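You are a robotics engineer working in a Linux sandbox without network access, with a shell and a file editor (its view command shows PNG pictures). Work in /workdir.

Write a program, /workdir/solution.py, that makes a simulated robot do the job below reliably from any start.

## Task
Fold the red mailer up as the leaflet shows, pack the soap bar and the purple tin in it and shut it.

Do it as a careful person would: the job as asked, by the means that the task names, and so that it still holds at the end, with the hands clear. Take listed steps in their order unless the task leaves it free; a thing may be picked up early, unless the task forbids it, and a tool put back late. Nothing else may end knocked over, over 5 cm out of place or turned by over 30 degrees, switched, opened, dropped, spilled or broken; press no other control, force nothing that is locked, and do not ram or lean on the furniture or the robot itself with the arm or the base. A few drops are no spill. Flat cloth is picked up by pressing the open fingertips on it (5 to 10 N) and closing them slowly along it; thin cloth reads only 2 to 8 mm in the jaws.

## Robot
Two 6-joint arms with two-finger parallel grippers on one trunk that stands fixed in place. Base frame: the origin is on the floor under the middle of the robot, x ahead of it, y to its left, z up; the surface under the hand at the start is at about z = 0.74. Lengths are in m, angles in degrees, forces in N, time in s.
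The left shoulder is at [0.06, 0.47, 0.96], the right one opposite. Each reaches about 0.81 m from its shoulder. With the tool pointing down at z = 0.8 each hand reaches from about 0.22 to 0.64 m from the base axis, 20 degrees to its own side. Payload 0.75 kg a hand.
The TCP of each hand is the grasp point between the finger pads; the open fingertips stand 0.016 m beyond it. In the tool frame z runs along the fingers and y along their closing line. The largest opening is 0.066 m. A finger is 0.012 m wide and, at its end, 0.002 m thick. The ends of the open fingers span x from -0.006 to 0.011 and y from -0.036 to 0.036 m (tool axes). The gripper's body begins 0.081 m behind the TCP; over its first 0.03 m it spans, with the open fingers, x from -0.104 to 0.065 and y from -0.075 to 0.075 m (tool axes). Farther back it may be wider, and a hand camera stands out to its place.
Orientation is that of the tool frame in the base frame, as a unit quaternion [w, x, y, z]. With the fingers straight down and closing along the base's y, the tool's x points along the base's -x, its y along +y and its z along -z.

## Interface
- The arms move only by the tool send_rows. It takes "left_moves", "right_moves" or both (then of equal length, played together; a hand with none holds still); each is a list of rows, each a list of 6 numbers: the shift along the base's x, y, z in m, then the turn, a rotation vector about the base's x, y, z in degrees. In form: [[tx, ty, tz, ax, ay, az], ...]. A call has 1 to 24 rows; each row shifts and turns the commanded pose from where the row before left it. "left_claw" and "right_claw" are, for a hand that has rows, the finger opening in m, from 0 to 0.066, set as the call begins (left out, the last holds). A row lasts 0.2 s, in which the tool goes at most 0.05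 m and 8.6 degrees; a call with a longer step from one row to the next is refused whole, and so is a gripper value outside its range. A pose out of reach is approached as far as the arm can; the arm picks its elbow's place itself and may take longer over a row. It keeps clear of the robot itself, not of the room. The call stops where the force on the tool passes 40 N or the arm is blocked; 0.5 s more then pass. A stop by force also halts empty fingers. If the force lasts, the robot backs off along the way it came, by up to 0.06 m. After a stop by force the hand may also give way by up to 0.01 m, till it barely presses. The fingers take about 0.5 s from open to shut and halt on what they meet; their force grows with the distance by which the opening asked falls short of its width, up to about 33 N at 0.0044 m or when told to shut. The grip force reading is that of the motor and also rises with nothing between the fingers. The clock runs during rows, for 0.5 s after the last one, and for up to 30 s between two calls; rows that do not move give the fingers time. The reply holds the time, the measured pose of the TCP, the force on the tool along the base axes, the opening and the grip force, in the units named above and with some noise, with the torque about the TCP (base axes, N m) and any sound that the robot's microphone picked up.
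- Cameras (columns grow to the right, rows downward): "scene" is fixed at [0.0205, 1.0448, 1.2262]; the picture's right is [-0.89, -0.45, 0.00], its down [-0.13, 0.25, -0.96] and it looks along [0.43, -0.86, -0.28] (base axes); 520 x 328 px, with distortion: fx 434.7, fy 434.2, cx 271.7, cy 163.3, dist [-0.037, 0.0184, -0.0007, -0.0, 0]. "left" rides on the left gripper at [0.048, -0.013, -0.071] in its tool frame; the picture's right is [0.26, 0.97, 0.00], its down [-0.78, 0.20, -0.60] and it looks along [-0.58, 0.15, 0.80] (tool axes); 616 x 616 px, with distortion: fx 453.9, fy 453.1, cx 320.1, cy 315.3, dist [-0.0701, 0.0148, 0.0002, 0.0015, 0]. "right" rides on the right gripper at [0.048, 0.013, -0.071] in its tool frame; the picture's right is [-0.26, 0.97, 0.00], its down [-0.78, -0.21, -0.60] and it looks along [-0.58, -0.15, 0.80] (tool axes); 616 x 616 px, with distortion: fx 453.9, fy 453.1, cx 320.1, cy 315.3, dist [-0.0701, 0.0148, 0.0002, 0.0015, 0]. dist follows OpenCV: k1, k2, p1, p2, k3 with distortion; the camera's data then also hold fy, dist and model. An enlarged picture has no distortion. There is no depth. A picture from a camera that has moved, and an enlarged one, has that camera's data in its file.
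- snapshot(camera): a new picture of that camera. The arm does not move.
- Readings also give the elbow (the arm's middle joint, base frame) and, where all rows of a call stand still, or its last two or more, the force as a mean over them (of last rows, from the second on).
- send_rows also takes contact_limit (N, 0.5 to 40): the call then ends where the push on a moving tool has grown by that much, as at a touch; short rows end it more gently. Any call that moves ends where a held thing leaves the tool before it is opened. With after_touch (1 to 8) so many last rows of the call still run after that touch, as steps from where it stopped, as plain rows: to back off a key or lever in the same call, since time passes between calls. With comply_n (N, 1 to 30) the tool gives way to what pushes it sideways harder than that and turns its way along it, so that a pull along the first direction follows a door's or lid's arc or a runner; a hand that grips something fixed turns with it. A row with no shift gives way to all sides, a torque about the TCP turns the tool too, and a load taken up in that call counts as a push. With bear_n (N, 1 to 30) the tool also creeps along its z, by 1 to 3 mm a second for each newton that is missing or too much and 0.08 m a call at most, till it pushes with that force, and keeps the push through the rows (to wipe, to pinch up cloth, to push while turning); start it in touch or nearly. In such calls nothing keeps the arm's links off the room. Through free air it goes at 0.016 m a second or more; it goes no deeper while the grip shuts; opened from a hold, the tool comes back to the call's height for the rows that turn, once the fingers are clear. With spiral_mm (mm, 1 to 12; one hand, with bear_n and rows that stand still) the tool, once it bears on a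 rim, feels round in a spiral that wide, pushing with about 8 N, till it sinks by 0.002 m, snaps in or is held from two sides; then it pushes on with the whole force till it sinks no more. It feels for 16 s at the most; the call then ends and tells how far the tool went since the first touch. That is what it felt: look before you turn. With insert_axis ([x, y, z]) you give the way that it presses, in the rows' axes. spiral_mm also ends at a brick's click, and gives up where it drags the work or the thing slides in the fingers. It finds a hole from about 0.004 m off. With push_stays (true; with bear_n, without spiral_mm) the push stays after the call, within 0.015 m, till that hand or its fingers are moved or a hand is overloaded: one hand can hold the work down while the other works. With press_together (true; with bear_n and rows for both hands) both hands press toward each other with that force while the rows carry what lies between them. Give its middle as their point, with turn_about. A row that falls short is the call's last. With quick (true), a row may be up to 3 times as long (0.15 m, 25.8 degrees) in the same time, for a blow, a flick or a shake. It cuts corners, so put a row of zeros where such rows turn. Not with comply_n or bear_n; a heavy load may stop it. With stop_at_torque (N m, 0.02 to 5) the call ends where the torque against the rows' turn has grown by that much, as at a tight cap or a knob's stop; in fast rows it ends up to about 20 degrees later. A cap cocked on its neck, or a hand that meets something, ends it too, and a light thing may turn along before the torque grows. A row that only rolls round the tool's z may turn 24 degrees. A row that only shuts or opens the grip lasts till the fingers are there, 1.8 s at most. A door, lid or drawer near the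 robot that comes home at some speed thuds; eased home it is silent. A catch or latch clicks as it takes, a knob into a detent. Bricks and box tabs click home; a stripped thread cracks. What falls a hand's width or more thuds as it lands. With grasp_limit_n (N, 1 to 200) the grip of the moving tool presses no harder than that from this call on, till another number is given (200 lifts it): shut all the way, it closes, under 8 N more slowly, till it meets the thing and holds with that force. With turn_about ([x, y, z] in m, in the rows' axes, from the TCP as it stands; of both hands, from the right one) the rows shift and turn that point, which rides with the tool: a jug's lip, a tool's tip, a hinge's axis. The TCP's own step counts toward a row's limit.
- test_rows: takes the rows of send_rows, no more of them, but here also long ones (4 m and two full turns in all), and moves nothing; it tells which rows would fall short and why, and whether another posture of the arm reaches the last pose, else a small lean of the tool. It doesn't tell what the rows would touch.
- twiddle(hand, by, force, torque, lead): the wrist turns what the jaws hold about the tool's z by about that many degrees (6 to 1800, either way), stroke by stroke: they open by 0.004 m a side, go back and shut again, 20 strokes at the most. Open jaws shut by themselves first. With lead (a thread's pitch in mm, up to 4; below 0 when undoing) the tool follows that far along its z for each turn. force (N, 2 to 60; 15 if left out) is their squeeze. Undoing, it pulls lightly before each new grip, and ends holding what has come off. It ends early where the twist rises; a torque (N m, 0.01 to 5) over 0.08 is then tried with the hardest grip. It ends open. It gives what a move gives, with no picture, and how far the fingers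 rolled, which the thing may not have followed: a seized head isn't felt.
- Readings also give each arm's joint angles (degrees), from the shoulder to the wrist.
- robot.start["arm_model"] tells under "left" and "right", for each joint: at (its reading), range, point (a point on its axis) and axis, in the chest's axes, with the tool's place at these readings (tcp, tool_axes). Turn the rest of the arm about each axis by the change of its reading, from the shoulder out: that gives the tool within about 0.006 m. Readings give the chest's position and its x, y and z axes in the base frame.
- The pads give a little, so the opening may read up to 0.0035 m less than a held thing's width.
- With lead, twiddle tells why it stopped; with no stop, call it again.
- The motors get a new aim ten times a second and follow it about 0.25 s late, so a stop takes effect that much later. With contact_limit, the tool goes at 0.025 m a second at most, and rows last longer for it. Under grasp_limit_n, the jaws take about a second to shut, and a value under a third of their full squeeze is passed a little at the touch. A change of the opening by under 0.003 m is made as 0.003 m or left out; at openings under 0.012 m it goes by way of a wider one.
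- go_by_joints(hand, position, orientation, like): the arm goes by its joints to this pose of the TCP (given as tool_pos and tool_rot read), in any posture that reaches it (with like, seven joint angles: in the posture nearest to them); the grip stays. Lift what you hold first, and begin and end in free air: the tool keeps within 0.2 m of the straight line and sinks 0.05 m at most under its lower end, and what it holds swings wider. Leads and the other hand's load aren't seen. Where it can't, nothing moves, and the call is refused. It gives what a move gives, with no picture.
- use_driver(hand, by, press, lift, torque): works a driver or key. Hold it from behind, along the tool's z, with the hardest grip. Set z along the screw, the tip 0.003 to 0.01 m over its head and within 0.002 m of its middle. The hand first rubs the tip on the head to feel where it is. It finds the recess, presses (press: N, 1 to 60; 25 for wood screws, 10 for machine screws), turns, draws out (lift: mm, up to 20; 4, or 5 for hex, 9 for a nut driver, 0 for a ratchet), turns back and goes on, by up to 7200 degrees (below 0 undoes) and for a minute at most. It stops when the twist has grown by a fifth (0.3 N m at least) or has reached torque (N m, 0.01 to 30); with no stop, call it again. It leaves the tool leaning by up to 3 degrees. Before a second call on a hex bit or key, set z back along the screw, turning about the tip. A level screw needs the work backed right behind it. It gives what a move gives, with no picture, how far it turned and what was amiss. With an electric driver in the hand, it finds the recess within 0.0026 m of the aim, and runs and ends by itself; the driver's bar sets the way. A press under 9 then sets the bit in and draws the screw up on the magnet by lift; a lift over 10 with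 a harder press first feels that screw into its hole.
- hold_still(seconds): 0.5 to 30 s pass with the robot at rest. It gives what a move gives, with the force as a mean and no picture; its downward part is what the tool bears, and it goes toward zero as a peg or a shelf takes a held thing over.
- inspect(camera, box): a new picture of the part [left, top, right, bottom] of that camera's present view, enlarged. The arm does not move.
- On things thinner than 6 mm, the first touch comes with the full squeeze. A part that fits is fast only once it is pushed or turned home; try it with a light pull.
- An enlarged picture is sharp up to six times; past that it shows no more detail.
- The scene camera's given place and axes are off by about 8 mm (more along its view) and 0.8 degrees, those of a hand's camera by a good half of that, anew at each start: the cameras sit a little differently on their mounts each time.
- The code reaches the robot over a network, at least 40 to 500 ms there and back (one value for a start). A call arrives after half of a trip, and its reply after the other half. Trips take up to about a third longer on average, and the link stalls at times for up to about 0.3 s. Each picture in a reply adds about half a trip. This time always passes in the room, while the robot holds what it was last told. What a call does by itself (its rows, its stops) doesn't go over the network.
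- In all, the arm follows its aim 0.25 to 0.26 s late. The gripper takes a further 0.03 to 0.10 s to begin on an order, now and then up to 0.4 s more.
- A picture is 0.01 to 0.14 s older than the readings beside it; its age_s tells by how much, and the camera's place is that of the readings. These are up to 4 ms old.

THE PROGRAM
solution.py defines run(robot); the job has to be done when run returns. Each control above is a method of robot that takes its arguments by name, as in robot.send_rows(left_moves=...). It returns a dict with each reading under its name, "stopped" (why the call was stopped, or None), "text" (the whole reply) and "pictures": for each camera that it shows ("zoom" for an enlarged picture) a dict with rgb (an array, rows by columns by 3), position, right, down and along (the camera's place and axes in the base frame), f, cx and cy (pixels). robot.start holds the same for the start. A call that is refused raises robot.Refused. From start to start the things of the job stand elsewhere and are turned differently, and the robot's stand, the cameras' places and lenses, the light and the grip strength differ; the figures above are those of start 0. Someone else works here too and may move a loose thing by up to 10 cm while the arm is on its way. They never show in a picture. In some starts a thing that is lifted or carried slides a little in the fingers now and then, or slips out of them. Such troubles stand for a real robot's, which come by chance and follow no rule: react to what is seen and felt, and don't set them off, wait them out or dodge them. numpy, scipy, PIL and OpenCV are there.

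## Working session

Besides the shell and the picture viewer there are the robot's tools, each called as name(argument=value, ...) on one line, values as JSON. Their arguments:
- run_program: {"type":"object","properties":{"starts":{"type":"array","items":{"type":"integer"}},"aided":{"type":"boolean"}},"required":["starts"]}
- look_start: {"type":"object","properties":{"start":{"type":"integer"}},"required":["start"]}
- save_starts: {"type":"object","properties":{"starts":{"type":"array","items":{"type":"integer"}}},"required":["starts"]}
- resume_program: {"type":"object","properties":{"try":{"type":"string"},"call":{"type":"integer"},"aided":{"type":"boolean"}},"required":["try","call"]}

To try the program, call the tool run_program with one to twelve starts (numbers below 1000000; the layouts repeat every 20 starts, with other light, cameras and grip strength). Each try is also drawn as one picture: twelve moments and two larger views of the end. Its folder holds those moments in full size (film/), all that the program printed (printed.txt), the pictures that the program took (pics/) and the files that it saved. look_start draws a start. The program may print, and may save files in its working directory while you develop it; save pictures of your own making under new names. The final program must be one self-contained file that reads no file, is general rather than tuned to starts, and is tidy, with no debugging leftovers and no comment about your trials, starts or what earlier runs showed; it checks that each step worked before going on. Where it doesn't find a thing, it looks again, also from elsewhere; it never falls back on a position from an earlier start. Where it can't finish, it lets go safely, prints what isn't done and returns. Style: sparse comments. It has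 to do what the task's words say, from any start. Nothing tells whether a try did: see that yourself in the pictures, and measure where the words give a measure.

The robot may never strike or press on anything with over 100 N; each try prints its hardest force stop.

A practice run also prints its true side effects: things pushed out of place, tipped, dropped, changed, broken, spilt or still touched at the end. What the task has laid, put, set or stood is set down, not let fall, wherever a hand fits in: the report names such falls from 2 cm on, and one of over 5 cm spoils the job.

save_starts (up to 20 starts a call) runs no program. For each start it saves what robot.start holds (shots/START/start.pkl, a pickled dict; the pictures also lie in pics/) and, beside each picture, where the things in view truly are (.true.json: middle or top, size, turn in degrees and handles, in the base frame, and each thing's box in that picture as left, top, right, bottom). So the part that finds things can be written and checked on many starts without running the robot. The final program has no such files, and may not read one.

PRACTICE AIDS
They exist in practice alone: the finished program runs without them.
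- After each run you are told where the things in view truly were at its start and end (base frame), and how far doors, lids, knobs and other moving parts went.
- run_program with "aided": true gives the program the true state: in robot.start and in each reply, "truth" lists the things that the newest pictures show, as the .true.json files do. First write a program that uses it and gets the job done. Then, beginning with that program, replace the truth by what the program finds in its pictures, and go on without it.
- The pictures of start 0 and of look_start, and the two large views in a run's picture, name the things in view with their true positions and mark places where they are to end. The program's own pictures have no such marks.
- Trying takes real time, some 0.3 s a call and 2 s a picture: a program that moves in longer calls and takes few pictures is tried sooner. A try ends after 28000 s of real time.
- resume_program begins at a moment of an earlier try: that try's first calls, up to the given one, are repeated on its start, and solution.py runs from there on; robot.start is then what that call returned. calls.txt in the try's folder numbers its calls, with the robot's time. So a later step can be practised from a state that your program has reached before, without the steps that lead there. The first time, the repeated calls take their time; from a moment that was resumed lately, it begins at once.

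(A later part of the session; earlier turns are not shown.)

```bash
cd /workdir; cat dev/job.py
```

```text
OPEN = 0.066
UP = np.array([0.0, 0.0, 1.0])


def finger(R, way, opening=OPEN):
    """Place along the closing line of the finger that lies toward `way`."""
    return np.sign(R[:, 1] @ way) * opening / 2


def heel(R, way=UP):
    """How far a fingertip's corner stands out from its middle, along `way`."""
    return 0.0065 * abs(R[:, 0] @ way) + 0.002 * abs(R[:, 1] @ way)


def astride(a, b, along, look):
    """Pose and opening that put the fingertips at `a` and `b`, pointing about `along`."""
    y = unit(b - a)
    z = unit(along - y * (along @ y))
    x = np.cross(y, z)
    return at_tip(aim(z, x * np.sign(x @ look)), (a + b) / 2), np.linalg.norm(b - a)


def turned(keys, t):
    """Orientation at `t` between the (t, R) pairs of `keys`."""
    s = np.interp(t, [k[0] for k in keys], np.arange(len(keys)))
    i = min(int(s), len(keys) - 2)
    return blend(pose(keys[i][1]), pose(keys[i + 1][1]), s - i)[:3, :3]


class Job:
    def __init__(self, robot):
        self.robot = robot
        self.arms = Arms(robot)
        self.left, self.right = self.arms.hands
        self.box = Mailer(flat_pose(0.37, 0, 0, 0.74))

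    def go(self, paths, **how):
        self.arms.move(paths, free=True, **how)
        show(self, 'go', list(paths))
        self.arms.settle(list(paths))

    def travel(self, paths, **how):
        paths = {h: h.route(p if isinstance(p, list) else [p]) for h, p in paths.items()}
        self.arms.move(paths, free=True, **dict(dict(speed=0.22), **how))

    def other(self, hand):
        return self.right if hand is self.left else self.left

    def parked(self, hand):
        return pose(aim(leaning(-hand.sign * 90, 10), heading(-hand.sign * 90)), (0.34, hand.sign * 0.26, 0.93))

    def park(self, *hands, **how):
        self.travel({h: self.parked(h) for h in hands or self.arms.hands}, **how)

    def bear(self, hand, goal, push, y=0.0, rounds=1):
        """Go to `goal` pushing, then take the place where the fingertip stopped as the goal."""
        self.arms.move({hand: goal}, push={hand: push}, speed=0.04, rest=1)
        for _ in range(rounds):
            way = unit(push)
            self.arms.move({hand: shifted(hand.goal, way * (hand.miss(y) @ way))}, speed=0.04, rest=1)

    def hold(self, hand, u, v, R, force=16):
        spot = at_tip(R, self.box.at(u, v, BOARD) + UP * heel(R))
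        self.travel({hand: shifted(spot, UP * 0.012 - R[:, 2] * 0.08)}, grip={hand: 0})
        self.go({hand: shifted(spot, UP * 0.008)})
        self.bear(hand, spot, -UP * force)

    def let_go(self, hand):
        up = shifted(hand.goal, UP * 0.012)
        self.arms.move({hand: up}, push={hand: (0, 0, 0)}, speed=0.05)
        self.travel({hand: shifted(up, -up[:3, 2] * 0.08)})

    def press(self, hand, way, force, within=1.5):
        """Trim the push until the force that the arm reads along `way` is right."""
        for _ in range(5):
            short = force + hand.force @ way
            if abs(short) < within:
                return
            self.arms.move({}, push={hand: hand.push + way * short * 0.5}, rest=2)

    def prise(self, hand, edge, R, stops, force, stay):
        """Take a flat flap up by friction on its cut edge; edge(a) gives the edge and the way it faces at angle a."""
        arms, holder = self.arms, self.other(hand)
        point, out = edge(0)
        y = finger(R, out)
        start = at_tip(R, point + out * 0.006 - UP * BOARD / 2000, y)
        self.travel({hand: shifted(start, UP * 0.06)}, grip={hand: OPEN})
        self.go({hand: shifted(start, UP * 0.006)})
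        note(self, 'over')
        self.bear(hand, start, -UP * 10, y)
        near(self, 'down', hand, y)
        level, held = hand.tip(y)[2], holder.push
        arms.move({hand: shifted(hand.goal, -out * 0.007 - UP * 0.001)}, speed=0.02, rest=1,
                  push={hand: -out * (force + 2) - UP * 8, holder: held + out * (force - 8)})
        near(self, 'in', hand, y)
        for first, last in zip((0,) + stops, stops):
            path = []
            for a in np.linspace(first, last, 4)[1:]:
                p, way = edge(a)
                path.append(at_tip(R, p - way * 0.002 + UP * (level - point[2]), y))
            lift = np.cross(way, np.cross(UP, out))
            arms.move({hand: path}, push={hand: -way * force + lift * 2}, speed=0.03)
            hand.catch_up(y, lift)
            near(self, 'at %d' % last, hand, y, last == stops[-1], **{k: v * last for k, v in self.expect.items()})
        arms.wait(stay)
        state(self)
        hand.trim = np.zeros(3)
        arms.move({hand: shifted(hand.goal, way * 0.008)}, push={hand: (0, 0, 0), holder: held}, speed=0.05)
        note(self, 'off', **{k: v * last * .4 for k, v in self.expect.items()})

    def swing(self, hand, place, stops, y=0.0, push=None, speed=0.05):
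        """Follow place(a) through the angles of `stops`."""
        for first, last in zip(stops, stops[1:]):
            path = [place(a) for a in np.linspace(first, last, int(abs(last - first) / 6) + 2)[1:]]
            self.arms.move({hand: path}, push={hand: push(last)} if push else None, speed=speed)
            hand.catch_up(y, unit(apply(path[-1], TIP + (0, y, 0)) - apply(path[-2], TIP + (0, y, 0))))
            near(self, 'at %d' % last, hand, y, last == stops[-1], **{k: v * last for k, v in self.expect.items()})

    def bottom_out(self, hand, goal, wall, y, facing=155, forces=(8, 14)):
        """Press a wall over against its stop and let the crease creep."""
        for force in forces:
            self.arms.move({hand: goal}, push={hand: unit(self.box.frame(wall, {wall: facing})[:3, 2]) * force}, speed=0.03, rest=1)
            near(self, 'hard', hand, y)
        self.arms.wait(12)

    def withdraw(self, hand, way, far=0.05):
        hand.trim = np.zeros(3)
        self.arms.move({hand: shifted(hand.goal, way)}, push={hand: (0, 0, 0)}, speed=0.06)
        self.travel({hand: shifted(hand.goal, -hand.goal[:3, 2] * far)})

    def edge(self, panel, u, v, out, angles):
        def place(a):
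            T = self.box.frame(panel, angles(a))
            return apply(T, np.array([u, v, BOARD / 2]) / 1000), T[:3, :3] @ (out[0], out[1], 0)
        return place

    def look(self):
        state(self, take=True)

    def front(self):
        box, hand = self.box, self.right
        self.hold(self.left, 28, 50, box.tool(-130, 39, 23), 23)
        edge = self.edge('front', -108.5, 26, (-1, 0), lambda a: {'front': a})
        self.expect = {'F': 1}
        self.prise(hand, edge, box.tool(0, 7, 90), (6, 16, 28, 42), 14, 3)
        keys = [(10, box.tool(35, 16, 92)), (70, box.tool(60, 12, 70)), (140, box.tool(70, 22, 65))]
        y = finger(keys[0][1], box.way(-1, 0, 0))

        def place(a):
            R, A = turned(keys, a), {'front': a}
            low = box.at(-108.5, -22, 0, 'front', A)
            low = low + R[:, 2] * min(0.014, low[2] - box.at(0, 0, 4)[2])
            return at_tip(R, low + (box.at(-96, -22, -1, 'front', A) - low) * np.interp(a, (65, 95), (0, 1)), y)

        def push(a):
            axes = box.frame('front', {'front': a})[:3, :3]
            return axes[:, 0] * np.interp(a, (50, 80), (4, 0)) + axes[:, 2] * (1 + a / 45)
        self.press(self.left, -UP, 24)
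        self.go({hand: [shifted(hand.goal, box.way(-0.008, 0, 0)), shifted(place(12), box.way(-0.004, 0, 0))]})
        near(self, 'down', hand, y)
        self.arms.move({hand: place(12)}, push={hand: push(0) * 0.7}, speed=0.03)
        near(self, 'under', hand, y)
        self.swing(hand, place, (12, 30, 50, 70, 95, 120, 135, 142), y, push)
        self.bottom_out(hand, place(148), 'front', y)
        state(self)
        self.withdraw(hand, UP * 0.03 + box.way(-0.02, 0, 0))
        note(self, 'off', True, F=85)
        self.let_go(self.left)

    def start_wing(self):
        box = self.box
        self.hold(self.left, 160, 40, box.tool(-70, 36, 4))
        edge = self.edge('right wing', 162, -122, (0, -1), lambda a: {'right wing': a})
        self.expect = {'rW': 1}
        self.prise(self.right, edge, box.tool(90, 8, 0), (7, 20, 35, 52), 9, 3)
        self.withdraw(self.right, UP * 0.005)
        self.let_go(self.left)

    def on_wing(self, hand, angles, skew, u=163, v=98):
        """Pose with the fingers astride the lid wing, pointing at its crease."""
        wing = hand.side + ' wing'
        R = self.box.frame(wing, angles)[:3, :3] @ rot(UP, -hand.sign * skew) @ aim((0, -hand.sign, 0), (-1, 0, 0))
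        return at_tip(R, self.box.at(u, hand.sign * v, BOARD / 2, wing, angles))

    def lift_back(self):
        """Raise the back wall and the lid by the right wing."""
        box, hand = self.box, self.right
        self.hold(self.left, -14, 8, box.tool(-53, 19, 177))

        def place(a):
            return self.on_wing(hand, {'back': a, 'right wing': np.interp(a, (15, 60, 97), (38, 24, 18))}, 14, 170)
        R = self.on_wing(hand, {'back': 0, 'right wing': 35}, 14)[:3, :3]
        y = finger(R, -UP)
        start = at_tip(R, box.at(170, -130, 6), y)
        self.travel({hand: shifted(start, UP * 0.05)}, grip={hand: OPEN})
        self.go({hand: start})
        note(self, 'beside', True)
        self.arms.move({hand: at_tip(R, box.at(170, -101, 6), y)}, speed=0.04)
        near(self, 'under', hand, y, True, rW=30)
        for opening in (0.044, 0.022):
            self.arms.move({hand: blend(hand.goal, place(8), 0.4)}, grip={hand: opening}, speed=0.04)
        self.arms.move({hand: place(8)}, grip={hand: 0}, speed=0.04, rest=3)
        near(self, 'pinched', hand, 0, True, B=8, rW=38)
        self.expect = {'B': 1}
        self.swing(hand, place, (8, 25, 50, 75, 97), 0, lambda a: box.frame('back', {'back': a})[:3, 2] * a / 40)
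        self.arms.wait(6)
        state(self)
        hand.trim = np.zeros(3)
        self.arms.move({hand: [place(80), place(57)]}, push={hand: (0, 0, 0)}, speed=0.1)
        note(self, 'back', B=57, rW=26)
        self.arms.move({}, grip={hand: 0.025}, rest=2)
        self.travel({hand: shifted(hand.goal, -hand.goal[:3, 2] * 0.05)})
        note(self, 'off', True)
        self.let_go(self.left)

    def fold_back(self):
        box, hand = self.box, self.right
        self.hold(self.left, -17, 127, box.tool(-85, 38, 120), 20)
        keys = [(50, box.tool(111, 67, 98)), (110, box.tool(140, 50, 138))]
        y = 0.0

        def place(a):
            return at_tip(turned(keys, a), box.at(np.interp(a, (130, 142), (126, 108)), np.interp(a, (50, 95), (-68, -62)), -4, 'lid', {'back': a}), y)
        start = place(44)
        self.travel({hand: shifted(start, -start[:3, 2] * 0.08)}, grip={hand: 0})
        self.go({hand: start})
        note(self, 'beside', True)
        self.expect = {'B': 1}
        self.swing(hand, place, (44, 75, 100, 118, 130, 136, 142), y, lambda a: box.frame('back', {'back': a})[:3, 2] * a / 45)
        self.bottom_out(hand, place(147), 'back', y, 170, (6, 10))
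        state(self)
        hand.trim = np.zeros(3)
        self.arms.move({hand: [place(a) for a in (130, 115, 100, 85, 72)]}, push={hand: (0, 0, 0)})
        note(self, 'back', B=85)
        self.withdraw(hand, box.way(0, -0.01, 0), 0.07)
        note(self, 'off', True)
        self.let_go(self.left)

    def ears(self, hand):
        box, s, holder = self.box, hand.sign, self.other(hand)
        self.hold(holder, 0, -s * 118, box.tool(s * 90, 30, 0))
        for end, first, last in ((1, (-105, 47, -100), (-79, 59, -57)), (-1, (-92, 43, -20), (-99, 51, 20))):
            ear = '%s %s ear' % (hand.side, 'back' if end > 0 else 'front')
            keys = [(a, box.tool(s * toward, tilt, s * look)) for a, (toward, tilt, look) in ((0, first), (148, last))]

            def place(a):
                # Bearing low and rising keeps the wall from leaning in, which would jam the ear on the floor.
                angles = {ear: a, HINGES[ear][0]: np.interp(a, (0, 70), (80, 70))}
                return at_tip(turned(keys, a), box.at(end * np.interp(a, (60, 120), (72, 77)), s * 123, -4, ear, angles))
            start = shifted(place(0), box.way(end * 0.028, 0, 0.003))
            self.travel({hand: shifted(start, -start[:3, 2] * 0.07)}, grip={hand: 0})
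            self.go({hand: start})
            note(self, 'beside')
            self.expect = {SHORT[ear]: 1}
            self.swing(hand, place, (0, 45, 90, 120, 140, 152), 0, lambda a: box.frame(ear, {ear: a})[:3, 2] * a / 90)
            self.arms.wait(8)
            state(self)
            hand.trim = np.zeros(3)
            self.arms.move({hand: [place(a) for a in (135, 120, 105, 90, 75)]}, push={hand: (0, 0, 0)})
            self.withdraw(hand, box.way(0, s * 0.01, 0), 0.09)
            note(self, 'off', True, **{SHORT[ear]: 88})
        self.let_go(holder)

    def stand_walls(self):
        """Folding the ears lets both walls sag; stand them up again, and bend the right wing straight."""
        box, hand = self.box, self.right
        self.hold(self.left, -17, 127, box.tool(-85, 38, 120))

        def place(a):
            return at_tip(box.tool(62, 18, 72), box.at(-101, -30, -3, 'front', {'front': a}))
        start = place(56)
        self.travel({hand: shifted(start, -start[:3, 2] * 0.08)}, grip={hand: 0})
        self.go({hand: start})
        note(self, 'beside')
        self.expect = {'F': 1}
        self.swing(hand, place, (56, 85, 95), 0, lambda a: box.frame('front', {'front': a})[:3, 2] * a / 30)
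        self.arms.wait(2)
        hand.trim = np.zeros(3)
        self.arms.move({hand: [place(84), place(70)]}, push={hand: (0, 0, 0)})
        note(self, 'back', F=85)
        self.withdraw(hand, box.way(0, -0.01, 0), 0.08)

        def place(a, wing):
            return self.on_wing(hand, {'back': a, 'right wing': wing}, 18, 168)
        start = place(box.angle['back'], box.angle['right wing'] - 6)
        self.travel({hand: shifted(start, -start[:3, 2] * 0.06)}, grip={hand: OPEN})
        self.go({hand: start})
        note(self, 'astride', True)
        self.arms.move({}, grip={hand: 0}, rest=3)
        self.arms.move({hand: [place(88, 10), place(92, -10), place(94, -24)]}, speed=0.05)
        near(self, 'bent', hand, 0, True, B=94, rW=-24)
        self.arms.wait(5)
        self.arms.move({hand: place(87, 0)}, speed=0.05)
        near(self, 'eased', hand, 0, False, B=86, rW=0)
        self.arms.move({}, grip={hand: 0.025}, rest=2)
        self.travel({hand: shifted(hand.goal, -hand.goal[:3, 2] * 0.05)})
        note(self, 'off', True)
        self.let_go(self.left)

    def jaws(self, s, lower, upper, u=-1):
        """Pose and opening that put the two fingertips at these (v, w) beside the side wall `s`."""
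        box = self.box
        a, b = box.at(u, s * lower[0], lower[1]), box.at(u, s * upper[0], upper[1])
        tilt = np.degrees(np.arctan2(upper[1] - lower[1], lower[0] - upper[0]))
        R = box.tool(-s * 90, tilt, 0)
        pitch = np.interp(tilt, (0, 12, 34), (22, 17, 0)) * np.sign(np.cross(R[:, 1], R[:, 2]) @ box.way(1, 0, 0))
        return at_tip(rot(R[:, 1], pitch) @ R, (a + b) / 2), np.linalg.norm(a - b)

    def lift_side(self, hand):
        s, side, box = hand.sign, hand.side + ' ', self.box
        self.hold(self.other(hand), -9, -s * 22, box.tool(s * 45, 16, -s * 89))
        edge = self.edge(side + 'inner', -10, s * 202.5, (0, s), lambda a: {side + 'inner': a})
        self.expect = {side[0] + 'I': 1}
        self.prise(hand, edge, box.tool(-s * 90, 7, 0), (7, 20, 40, 62), 9, 2)
        self.withdraw(hand, UP * 0.005 + box.way(0, s * 0.015, 0), 0.02)
        keys = [(20, box.tool(-s * 90, 50, 0)), (90, box.tool(-s * 90, 48, 0))]
        y = s * np.sign(keys[0][1][:, 1] @ box.way(0, 1, 0)) * OPEN / 2
        start = at_tip(keys[0][1], box.at(-10, s * 203, 6), y)
        self.travel({hand: [shifted(hand.goal, box.way(0, s * 0.03, 0)), shifted(start, box.way(0, s * 0.01, 0.03))]})
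        self.go({hand: start})
        note(self, 'beside', True)
        self.arms.move({hand: at_tip(keys[0][1], box.at(-10, s * 160, 8), y)}, push={hand: box.way(0, -s * 1, 0)}, speed=0.04)
        near(self, 'wedge', hand, y, True, **{side[0] + 'O': 10, side[0] + 'I': 30})

        def place(a):
            return at_tip(turned(keys, a), box.at(-10, s * 163, -1, side + 'inner', {side + 'outer': a, side + 'top': 4, side + 'inner': 29}), y)
        self.expect = {side[0] + 'O': 1}
        self.swing(hand, place, (2, 18, 50, 80, 94), y, lambda a: box.frame(side + 'outer', {side + 'outer': a})[:3, 2] * a / 45)
        self.arms.wait(5)
        state(self)
        hand.trim = np.zeros(3)
        self.arms.move({hand: [place(70), place(45)]}, push={hand: (0, 0, 0)})
        note(self, 'back', **{side[0] + 'O': 50})
        self.withdraw(hand, box.way(0, s * 0.01, 0), 0.09)
        note(self, 'off', True)

    def roll_side(self, hand):
        s, side, box, arms = hand.sign, hand.side + ' ', self.box, self.arms
        # Angles of the three creases, how far out the upper finger bears, and where the lower one is.
        keys = np.array([(40, 0, 25, 10, 165, 22), (92, 3, 28, 10, 100, 36), (92, 45, 32, 10, 93, 35), (92, 88, 35, 10, 91, 34),
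                         (90, 90, 48, 24, 91, 32), (90, 88, 62, 36, 91, 22), (90, 88, 66, 47, 91, 12)], float)

        def place(t):
            outer, top, inner, far, v, w = (np.interp(t, range(len(keys)), column) for column in keys.T)
            angles = {side + 'outer': outer, side + 'top': top, side + 'inner': inner}
            upper = apply(inv(box.place), box.at(0, s * (150 + far), 0, side + 'inner', angles)) * 1000
            return self.jaws(s, (v, w), (s * upper[1], upper[2])), box.frame(side + 'inner', angles)[:3, 2], angles
        (start, opening), _, _ = place(0)
        clicks = arms.clicks
        self.travel({hand: shifted(start, box.way(0, s * 0.03, 0.03))}, grip={hand: opening})
        self.go({hand: start})
        note(self, 'open', True)
        for t in (0.5, 1, 1.5, 2, 2.5, 3, 3.5, 4, 4.5, 5, 6):
            (goal, opening), way, angles = place(t)
            arms.move({hand: goal}, grip={hand: opening}, push={hand: way * np.interp(t, (0, 1, 1.5, 3, 4, 5), (1, 3, 6, 6, 3, 0)) * (np.abs(UP) if t > 2.7 else 1)}, speed=0.05)
            hand.catch_up(0, gain=0.5)
            near(self, 'roll %.1f' % t, hand, 0, t in (1, 2, 3, 4, 5), **{SHORT[k]: a for k, a in angles.items()})
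            if t == 3:
                self.let_go(self.other(hand))
                self.park(self.other(hand))
                near(self, 'alone', hand)
        hand.trim = np.zeros(3)
        for opening in (0.022, 0.016, 0.011, 0):
            arms.move({hand: self.jaws(s, (90, 14), (90 - max(opening * 1000, 10), 14))[0]}, grip={hand: opening}, rest=2)
            near(self, 'pinch', hand, 0, opening == 0, **{side[0] + 'T': 90, side[0] + 'I': 90})
        for limit, down in ((8, 14), (5, 14), (3, 14)):
            arms.move({hand: shifted(hand.goal, -UP * 0.003)}, grip={hand: 0}, push={hand: -UP * down}, rest=3, grasp_limit_n=limit)
            near(self, 'ease %d' % limit, hand, 0, True)
            if arms.clicks > clicks:
                break
        hand.trim = np.zeros(3)
        arms.move({}, grip={hand: 0.025}, push={hand: (0, 0, 0)}, rest=3, grasp_limit_n=200)
        near(self, 'open', hand, 0, True)
        self.travel({hand: [shifted(hand.goal, box.way(0, 0, 0.03)), shifted(hand.goal, box.way(-0.018, 0, 0.07))]})
        note(self, 'off', True)

    def pack(self, hand, item):
        box, arms, s = self.box, self.arms, hand.sign
        centre, length = item
        out = unit((centre - hand.chain.point[0]) * (1, 1, 0))
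        length = length * np.sign(length @ out)
        R = aim(length * np.tan(np.radians(17)) - UP, -length)
        for lean in range(0, 40, 3):
            grasp = at_tip(rot(length, lean * np.sign(np.cross(length, -UP) @ out)) @ R, centre - UP * 0.002)
            if np.linalg.norm(grasp[:3, 3] - 0.205 * grasp[:3, 2] - hand.chain.point[0]) < 0.56:
                break
        log('lean', lean)
        self.travel({hand: shifted(grasp, -grasp[:3, 2] * 0.05)}, grip={hand: OPEN})
        self.go({hand: grasp})
        note(self, 'astride', True)
        arms.move({}, grip={hand: 0}, rest=5, grasp_limit_n=14)
        note(self, 'held')
        down = at_tip(box.tool(0, 17, 180), box.at(5, s * 27, BOARD + 7))
        self.travel({hand: [shifted(grasp, -grasp[:3, 2] * 0.1), shifted(down, box.way(-0.01, s * 0.26, 0.12)), shifted(down, box.way(-0.02, s * 0.12, 0.1)), shifted(down, box.way(-0.016, 0, 0.08))]}, speed=0.15)
        self.go({hand: shifted(down, box.way(-0.012, 0, 0.04))})
        self.go({hand: shifted(down, UP * 0.006)}, speed=0.06)
        note(self, 'low', True)
        arms.move({hand: down}, push={hand: -UP * 5}, speed=0.03, rest=1)
        note(self, 'down')
        arms.move({}, grip={hand: 0.049}, push={hand: (0, 0, 0)}, rest=3, grasp_limit_n=200)
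        self.travel({hand: [shifted(down, box.way(-0.01, 0, 0.03)), shifted(down, box.way(-0.025, 0, 0.1))]})
        note(self, 'off', True)

    def clamp(self, hand):
        """Hold the box by a finished side wall."""
        spot = at_tip(self.box.tool(0, 18, 180), self.box.at(-27, hand.sign * 85, 44))
        self.travel({hand: shifted(spot, -spot[:3, 2] * 0.06)}, grip={hand: 0.03})
        self.go({hand: spot})
        self.arms.move({}, grip={hand: 0}, rest=3)
        note(self, 'clamp')

    def unclamp(self, hand):
        self.arms.move({}, grip={hand: 0.026}, rest=2)
        self.travel({hand: shifted(hand.goal, -hand.goal[:3, 2] * 0.06)})

    def crease(self, hand, flap, spot, axes, peak):
        """Pinch a flap of the lid and twist it about its crease."""
        box, arms = self.box, self.arms

        def place(a):
            angles = {flap: a, 'lid': -a / 18}
            return at_tip(box.frame(flap, angles)[:3, :3] @ axes, box.at(*spot, BOARD / 2, flap, angles))
        start = place(box.angle[flap])
        self.travel({hand: shifted(start, -start[:3, 2] * 0.06)}, grip={hand: OPEN})
        self.go({hand: start})
        note(self, 'astride', True)
        arms.move({}, grip={hand: 0}, rest=3)
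        self.expect = {SHORT[flap]: 1}
        self.swing(hand, place, np.linspace(box.angle[flap], peak, 4))
        arms.wait(8)
        state(self)
        hand.trim = np.zeros(3)
        arms.move({hand: [place(peak * t) for t in (0.85, 0.7, 0.58)]})
        note(self, 'back', **{SHORT[flap]: peak * .58})
        arms.move({}, grip={hand: 0.025}, rest=2)
        self.travel({hand: shifted(hand.goal, -hand.goal[:3, 2] * 0.06)})
        note(self, 'off', True)

    def crease_tuck(self, hand):
        self.crease(hand, 'tuck', (242, hand.sign * 54), aim(heading(-hand.sign * 106), (-1, 0, 0)), 100)

    def crease_wing(self, hand):
        self.crease(hand, hand.side + ' wing', (176, hand.sign * 107), aim(heading(-hand.sign * 143), (1, 0, 0)), 85)

    def overfold(self, hand, flap, spot, along, look, stops):
        """One finger sweeps a flap of the lid over; past square the other one backs the lid, and they squeeze."""
        box, arms = self.box, self.arms
        lid = box.frame('lid', {'lid': -3})

        def place(a):
            front = box.at(*spot, 0, flap, {flap: a, 'lid': -3})
            depth = apply(inv(lid), front)[2] if a > 92 else 0.038
            return astride(front - lid[:3, 2] * depth, front, lid[:3, :3] @ along, lid[:3, :3] @ look)
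        stops = (box.angle[flap] - 32,) + stops
        start, opening = place(stops[0])
        self.travel({hand: shifted(start, -start[:3, 2] * 0.07)}, grip={hand: opening})
        self.go({hand: start})
        note(self, 'behind', True)
        for first, last in zip(stops, stops[1:]):
            arms.move({hand: [place(a)[0] for a in np.linspace(first, last, 4)[1:]]}, grip={hand: place(last)[1]}, speed=0.04)
            hand.catch_up(gain=0.6)
            near(self, 'at %d' % last, hand, 0, last in (90, stops[-1]), **{SHORT[flap]: last})
        arms.wait(10)
        state(self)
        hand.trim = np.zeros(3)
        for a in np.array([0.87, 0.7, 0.5]) * stops[-1]:
            arms.move({hand: place(a)[0]}, grip={hand: place(a)[1]})
            near(self, 'back %d' % a, hand, 0, False, **{SHORT[flap]: max(a, stops[-1] * .6)})
        self.travel({hand: shifted(hand.goal, -hand.goal[:3, 2] * 0.06)})
        note(self, 'off', True)

    def fold_tuck(self, hand):
        self.overfold(hand, 'tuck', (251, hand.sign * 24), heading(180 + hand.sign * 34), (0, hand.sign, 0), (65, 90, 108, 125))

    def fold_wing(self, hand):
        self.overfold(hand, hand.side + ' wing', (172, hand.sign * 113), heading(-hand.sign * 102), (1, 0, 0), (65, 90, 110, 130, 143, 152))

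    def shut(self):
        box, arms, hand = self.box, self.arms, self.right
        stop = at_tip(box.tool(-64, 51, 40), box.at(-68, 44, 41))
        lane = [shifted(stop, box.way(-0.02, 0.08, 0.06)), shifted(stop, box.way(-0.012, 0, 0))]
        self.travel({self.left: lane}, grip={self.left: 0})
        self.go({self.left: stop})

        def place(a, tuck=None, opening=OPEN):
            behind = box.at(np.interp(a, (0, 50), (195, 186)), 8, -1, 'lid', {'lid': a})
            ahead = behind + box.way(-opening, 0, 0) if tuck is None else box.at(241, 8, -1, 'tuck', {'lid': a, 'tuck': tuck})
            return astride(behind, ahead, box.way(*leaning(90, 19)), box.way(0, 1, 0))
        start = place(box.angle['lid'] - 8)[0]
        self.travel({hand: shifted(start, UP * 0.04)}, grip={hand: OPEN})
        self.go({hand: start})
        note(self, 'behind', True)
        y = finger(start[:3, :3], box.way(1, 0, 0))
        self.expect = {'lid': 1}
        self.swing(hand, lambda a: place(a)[0], (box.angle['lid'] - 8, 15, 32, 42), y)
        goal, opening = place(46, 45)
        hand.trim = np.zeros(3)
        for width in np.linspace(OPEN, opening, 3):
            arms.move({hand: shifted(goal, -goal[:3, 1] * np.sign(y) * (width - opening) / 2)}, grip={hand: width}, speed=0.06)
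        near(self, 'astride', hand, 0, True, lid=46)
        for a, tuck in ((47, 70), (48, 90), (50, 108), (62, 108), (73, 106)):
            goal, opening = place(a, tuck)
            arms.move({hand: goal}, grip={hand: opening}, push={hand: -UP * max(a - 50, 0) / 12}, speed=0.04, rest=1)
            hand.catch_up(gain=0.6)
            near(self, 'guide %d' % a, hand, 0, True, lid=a, tuck=max(tuck, 74))
        y *= opening / OPEN
        arms.move({hand: [at_tip(blend(goal, start, t)[:3, :3], apply(place(73 + 7 * t, None, opening)[0], TIP + (0, y, 0)), y) for t in np.arange(1, 6) / 5]}, speed=0.06)
        near(self, 'upright', hand, y, True, lid=81)
        for a, force in ((87, 6), (92, 12)):
            arms.move({hand: place(a, None, opening)[0]}, push={hand: -UP * force}, speed=0.03, rest=1)
            near(self, 'shut', hand, y, True, lid=a, tuck=90)
        arms.wait(12)
        state(self)
        self.withdraw(hand, UP * 0.03)
        note(self, 'off', True)
        self.park(hand)
        self.travel({self.left: lane[::-1]})
        arms.wait(15)
        note(self, 'later', True)
```

```bash
cd /workdir; cat dev/t2.py dev/t3.py
```

```text
exec(open('dev/base.py').read()+open('dev/cam.py').read())
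import pickle,sys
from scipy import ndimage as ndi
from scipy.optimize import least_squares
sys.path.insert(0,'dev'); from mont import mont
half=[(-98,0),(-99,5),(-103,9),(-108.5,10.5),(-108.5,85.5),(-106.8,85.5),(-105,110),(-91,135),(-60,135),(-56,131),(-56,88),(-54.3,88),(-54.3,143.4),(-50.5,143.4),(-48,202.5),
 (-38,202.5),(-36,205.5),(-21,205.5),(-19,202.5),(19,202.5),(21,205.5),(36,205.5),(38,202.5),(48,202.5),(50.5,143.4),(54.3,143.4),(54.3,88),(56,88),(56,131),(60,135),(91,135),(105,110),(106.8,85.5),(109,85.5),(109,77),(111,77),
 (114,88),(122,100),(137,112),(154,122),(190,122),(205,77),(213.5,77),(213.5,71.5),(241,71.5),(251,69),(258,62),(261,52),(261,0)]
half=np.array(half,float)
def samples(half,step=3):
    P=[];N=[];I=[]
    for s in (1,-1):
        h=half*[1,s]
        for i,(a,b) in enumerate(zip(h[:-1],h[1:])):
            L=np.linalg.norm(b-a)
            if L<5 or (abs(a[0]-b[0])<1 and 53<abs(a[0])<57.5 and L>30): continue
            n=max(1,int(L/step)); t=(np.arange(n)+.5)/n*(L-3)/L+1.5/L
            d=(b-a)/L
            for tt in t: P.append(a+(b-a)*tt); N.append(np.array([-d[1],d[0]])*s); I.append((i,tt,s))
    return np.c_[np.array(P)/1000,np.full(len(P),0.002)],np.c_[N,np.zeros(len(N))],np.array(I)
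def feat(rgb):
    f=cv2.GaussianBlur(rgb.astype(np.float32),(0,0),0.7)
    return np.clip(f[...,0]-f[...,1],0,None), (f[...,0]-f[...,1])/(f[...,0]+20), f.max(-1)
def search(v,F,T,P,N,rng):
    p=v.project(P,T); q=v.project(P+N*0.001,T); a=v.project(P+np.cross(N,[0,0,1])*0.001,T)-p
    n=np.c_[a[:,1],-a[:,0]]; n/=np.linalg.norm(n,axis=1)[:,None]; n*=np.sign(((q-p)*n).sum(1))[:,None]
    s=np.arange(-rng-5,rng+5.01,0.5)
    G=p[:,None]+n[:,None]*s[None,:,None]
    f=[ndi.map_coordinates(x,[G[...,1],G[...,0]],order=1,cval=np.nan) for x in F]
    g=(f[0][:,:-4]-f[0][:,4:])[:,8:-8]
    ins=f[1][:,:-20]; out=f[1][:,20:]; br=f[2][:,20:]
    g=np.nan_to_num(g)*(ins>0.38)*(out<0.2)*(br>75)
    k=g.argmax(1); i=np.arange(len(k)); ok=g[i,k]>15
    kk=np.clip(k,1,g.shape[1]-2); a,b,c=g[i,kk-1],g[i,kk],g[i,kk+1]
    off=s[10:-10][k]+0.5*np.clip(0.5*(a-c)/np.minimum(a-2*b+c,-1e-6),-1,1)
    return ok,p+n*off[:,None],n
def fit(v,B,P,N):
    F=feat(v.rgb); T=inv(B)@v.read
    T0=T.copy()
    for rng in (40,30,20,10,5,3,3):
        ok,m,n=search(v,F,T,P,N,rng)
        def Tx(x): return T0@pose(from_rotvec(x[:3]),x[3:])
        def res(x): return np.r_[((v.project(P[ok],Tx(x))-m[ok])*n[ok]).sum(1),x[:3]/0.05,x[3:]/0.01]
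        D=inv(T0)@T
        s=least_squares(res,np.r_[rotvec(D[:3,:3]),D[:3,3]],loss='cauchy',f_scale=max(rng/6,0.7),x_scale=[.01]*3+[.003]*3)
        T=Tx(s.x)
    return T,ok,m,n,np.median(np.abs(s.fun[:-6]))
if __name__=='__main__':
    L=pickle.load(open('runs/004_start1/log.pkl','rb'))
    B=flat_pose(0.3629,0.002,-7.263,0.74)
    P,N,I=samples(half)
    acc=np.zeros((1800,1800,3));W=np.zeros((1800,1800,1))
    for r in L[1:-2]:
        h=list(r['pictures'])[0]
        v=View(r['pictures'][h])
        T,ok,m,n,e=fit(v,B,P,N)
        v.T=B@T
        tool=v.read@inv(View(L[0]['pictures'][h]).read)@read_pose(L[0],h); true=v.T@inv(v.read)@tool
        print(h[0],ok.sum(),round(e,2),'tcp',np.round((true-tool)[:3,3]*1000,1),'rot',np.round(np.degrees(rotvec(true[:3,:3]@tool[:3,:3].T)),1),'in tool',np.round(tool[:3,:3].T@(true-tool)[:3,3]*1000,1),np.round(np.degrees(rotvec(tool[:3,:3].T@true[:3,:3])),1))
        if ok.sum()>120 and e<0.7:
            im=v.from_above(v.rgb,B,(-0.15,0.3,-0.225,0.225),0.00025,0.002)[:1800,:1800].astype(float)
            fm=v.from_above(cv2.erode((cv2.blur(v.rgb.max(-1),(9,9))>85).astype(np.uint8),np.ones((9,9))),B,(-0.15,0.3,-0.225,0.225),0.00025,0.002)[:1800,:1800,None]
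            gx,gy=np.meshgrid(np.arange(1800)*.00025-.15,np.arange(1800)*.00025-.225)
            d=np.sqrt((gx-T[0,3])**2+(gy-T[1,3])**2+T[2,3]**2); w=(fm*((T[2,3]/d**2)**4)[...,None])
            acc+=im*w;W+=w
    acc[1:]+=acc[1:][::-1].copy();W[1:]+=W[1:][::-1].copy()
    im=(acc/np.maximum(W,1e-9)).astype(np.uint8)[900:,100:1700,::-1].copy()
    for u in range(-120,280,10):
        cv2.line(im,((u+125)*4,0),((u+125)*4,900),(90,90,90),1) if u%50==0 else cv2.line(im,((u+125)*4,0),((u+125)*4,8),(0,0,0),1)
    for u in range(0,220,50): cv2.line(im,(0,u*4),(1600,u*4),(90,90,90),1)
    for a in half: cv2.circle(im,(int((a[0]+125)*4),int(a[1]*4)),2,(255,0,0),-1)
    cv2.imwrite('pics/a.png',im)
src=open('dev/t2.py').read().split("if __name__")[0]
exec(src)
import warnings; warnings.simplefilter('ignore')
L=pickle.load(open(sys.argv[1]+'/log.pkl','rb'))
st=int(sys.argv[1].split('start')[1].strip('/'))%20
tp=np.load('dev/true_poses.npy')[st]
B=flat_pose(tp[0],tp[1],np.degrees(tp[2]),0.74)
P,N,I=samples(half)
np.set_printoptions(suppress=True,linewidth=200)
for side in SIDES:
    ch=Chain(L[0],side); C=inv(read_pose(L[0],side))@View(L[0]['pictures'][side]).read
    D=[]; q=np.array([33,-18,120,0,78,-12.])
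    for r in L[1:-2]:
        if side not in r['pictures']: continue
        v=View(r['pictures'][side]); T,ok,m,n,e=fit(v,B,P,N)
        tool=v.read@inv(C); q,err=ch.solve(tool,q)
        J=np.array([((v.project(P[ok],T@pose(from_rotvec(d[:3]),d[3:]))-v.project(P[ok],T))*n[ok]).sum(1)/1e-5 for d in np.eye(6)*1e-5]).T
        cov=np.linalg.inv(J.T@J)*(1.5**2)+np.diag([1e-3]*3+[2e-4]*3)**2
        Wt=np.linalg.cholesky(np.linalg.inv(cov)).T
        F,pts,axes=ch.frames(q)
        masses=[(0.8,(pts[1]+pts[2])/2,1),(0.4,(pts[2]+pts[3])/2,2),(0.4,(pts[3]+pts[4])/2,3),(0.9,pts[4]+0.09*F[:3,2],4)]
        tau=np.array([sum(np.cross(c-pts[j],[0,0,-9.8*m_])@axes[j] for m_,c,k in masses if k>=j) for j in range(6)])
        D.append((q.copy(),tau,B@T,Wt,tool@inv(F)))
    for name,sd in [('off+cam',[3]*6+[1e-4]*6+[.5]*3+[4]*3+[1e-4]*6+[1e-4]*6),('+sag',[3]*6+[1]*6+[.5]*3+[4]*3+[1e-4]*6+[1e-4]*6),('+base',[3]*6+[1]*6+[.5]*3+[4]*3+[.1,.1,.1,1,1,1]+[1e-4]*6),('+gain',[3]*6+[1]*6+[.5]*3+[4]*3+[1e-4]*6+[1]*6),('+all',[3]*6+[1]*6+[.5]*3+[4]*3+[1,1,1,5,5,5]+[1]*6)]:
        sd=np.array(sd)
        def errs(x):
            o=[]
            for q,tau,T,Wt,fix in D:
                M=pose(from_rotvec(np.radians(x[18:21])),x[21:24]/1000)@fix@ch.frames(q+x[:6]+x[6:12]*tau+x[24:30]*np.radians(q-[45,15,95,0,55,0]))[0]@C@pose(from_rotvec(np.radians(x[12:15])),x[15:18]/1000)
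                E=inv(T)@M; o.append((Wt@np.r_[rotvec(E[:3,:3]),E[:3,3]],((M@inv(C))-(T@inv(C)))[:3,3]*1000))
            return o
        s=least_squares(lambda y:np.r_[np.concatenate([e[0] for e in errs(y*sd)]),y],np.zeros(30))
        x=s.x*sd; e=np.array([e[1] for e in errs(x)])
        print(side,name,round(s.cost,1),'tcp rms',e.std(0).round(2),'off',x[:6].round(1),'sag',x[6:12].round(2),'cam',x[12:18].round(1),x[18:].round(1) if name=='+all' else '')
    print(np.array([d[1] for d in D])[:3].round(2))
```

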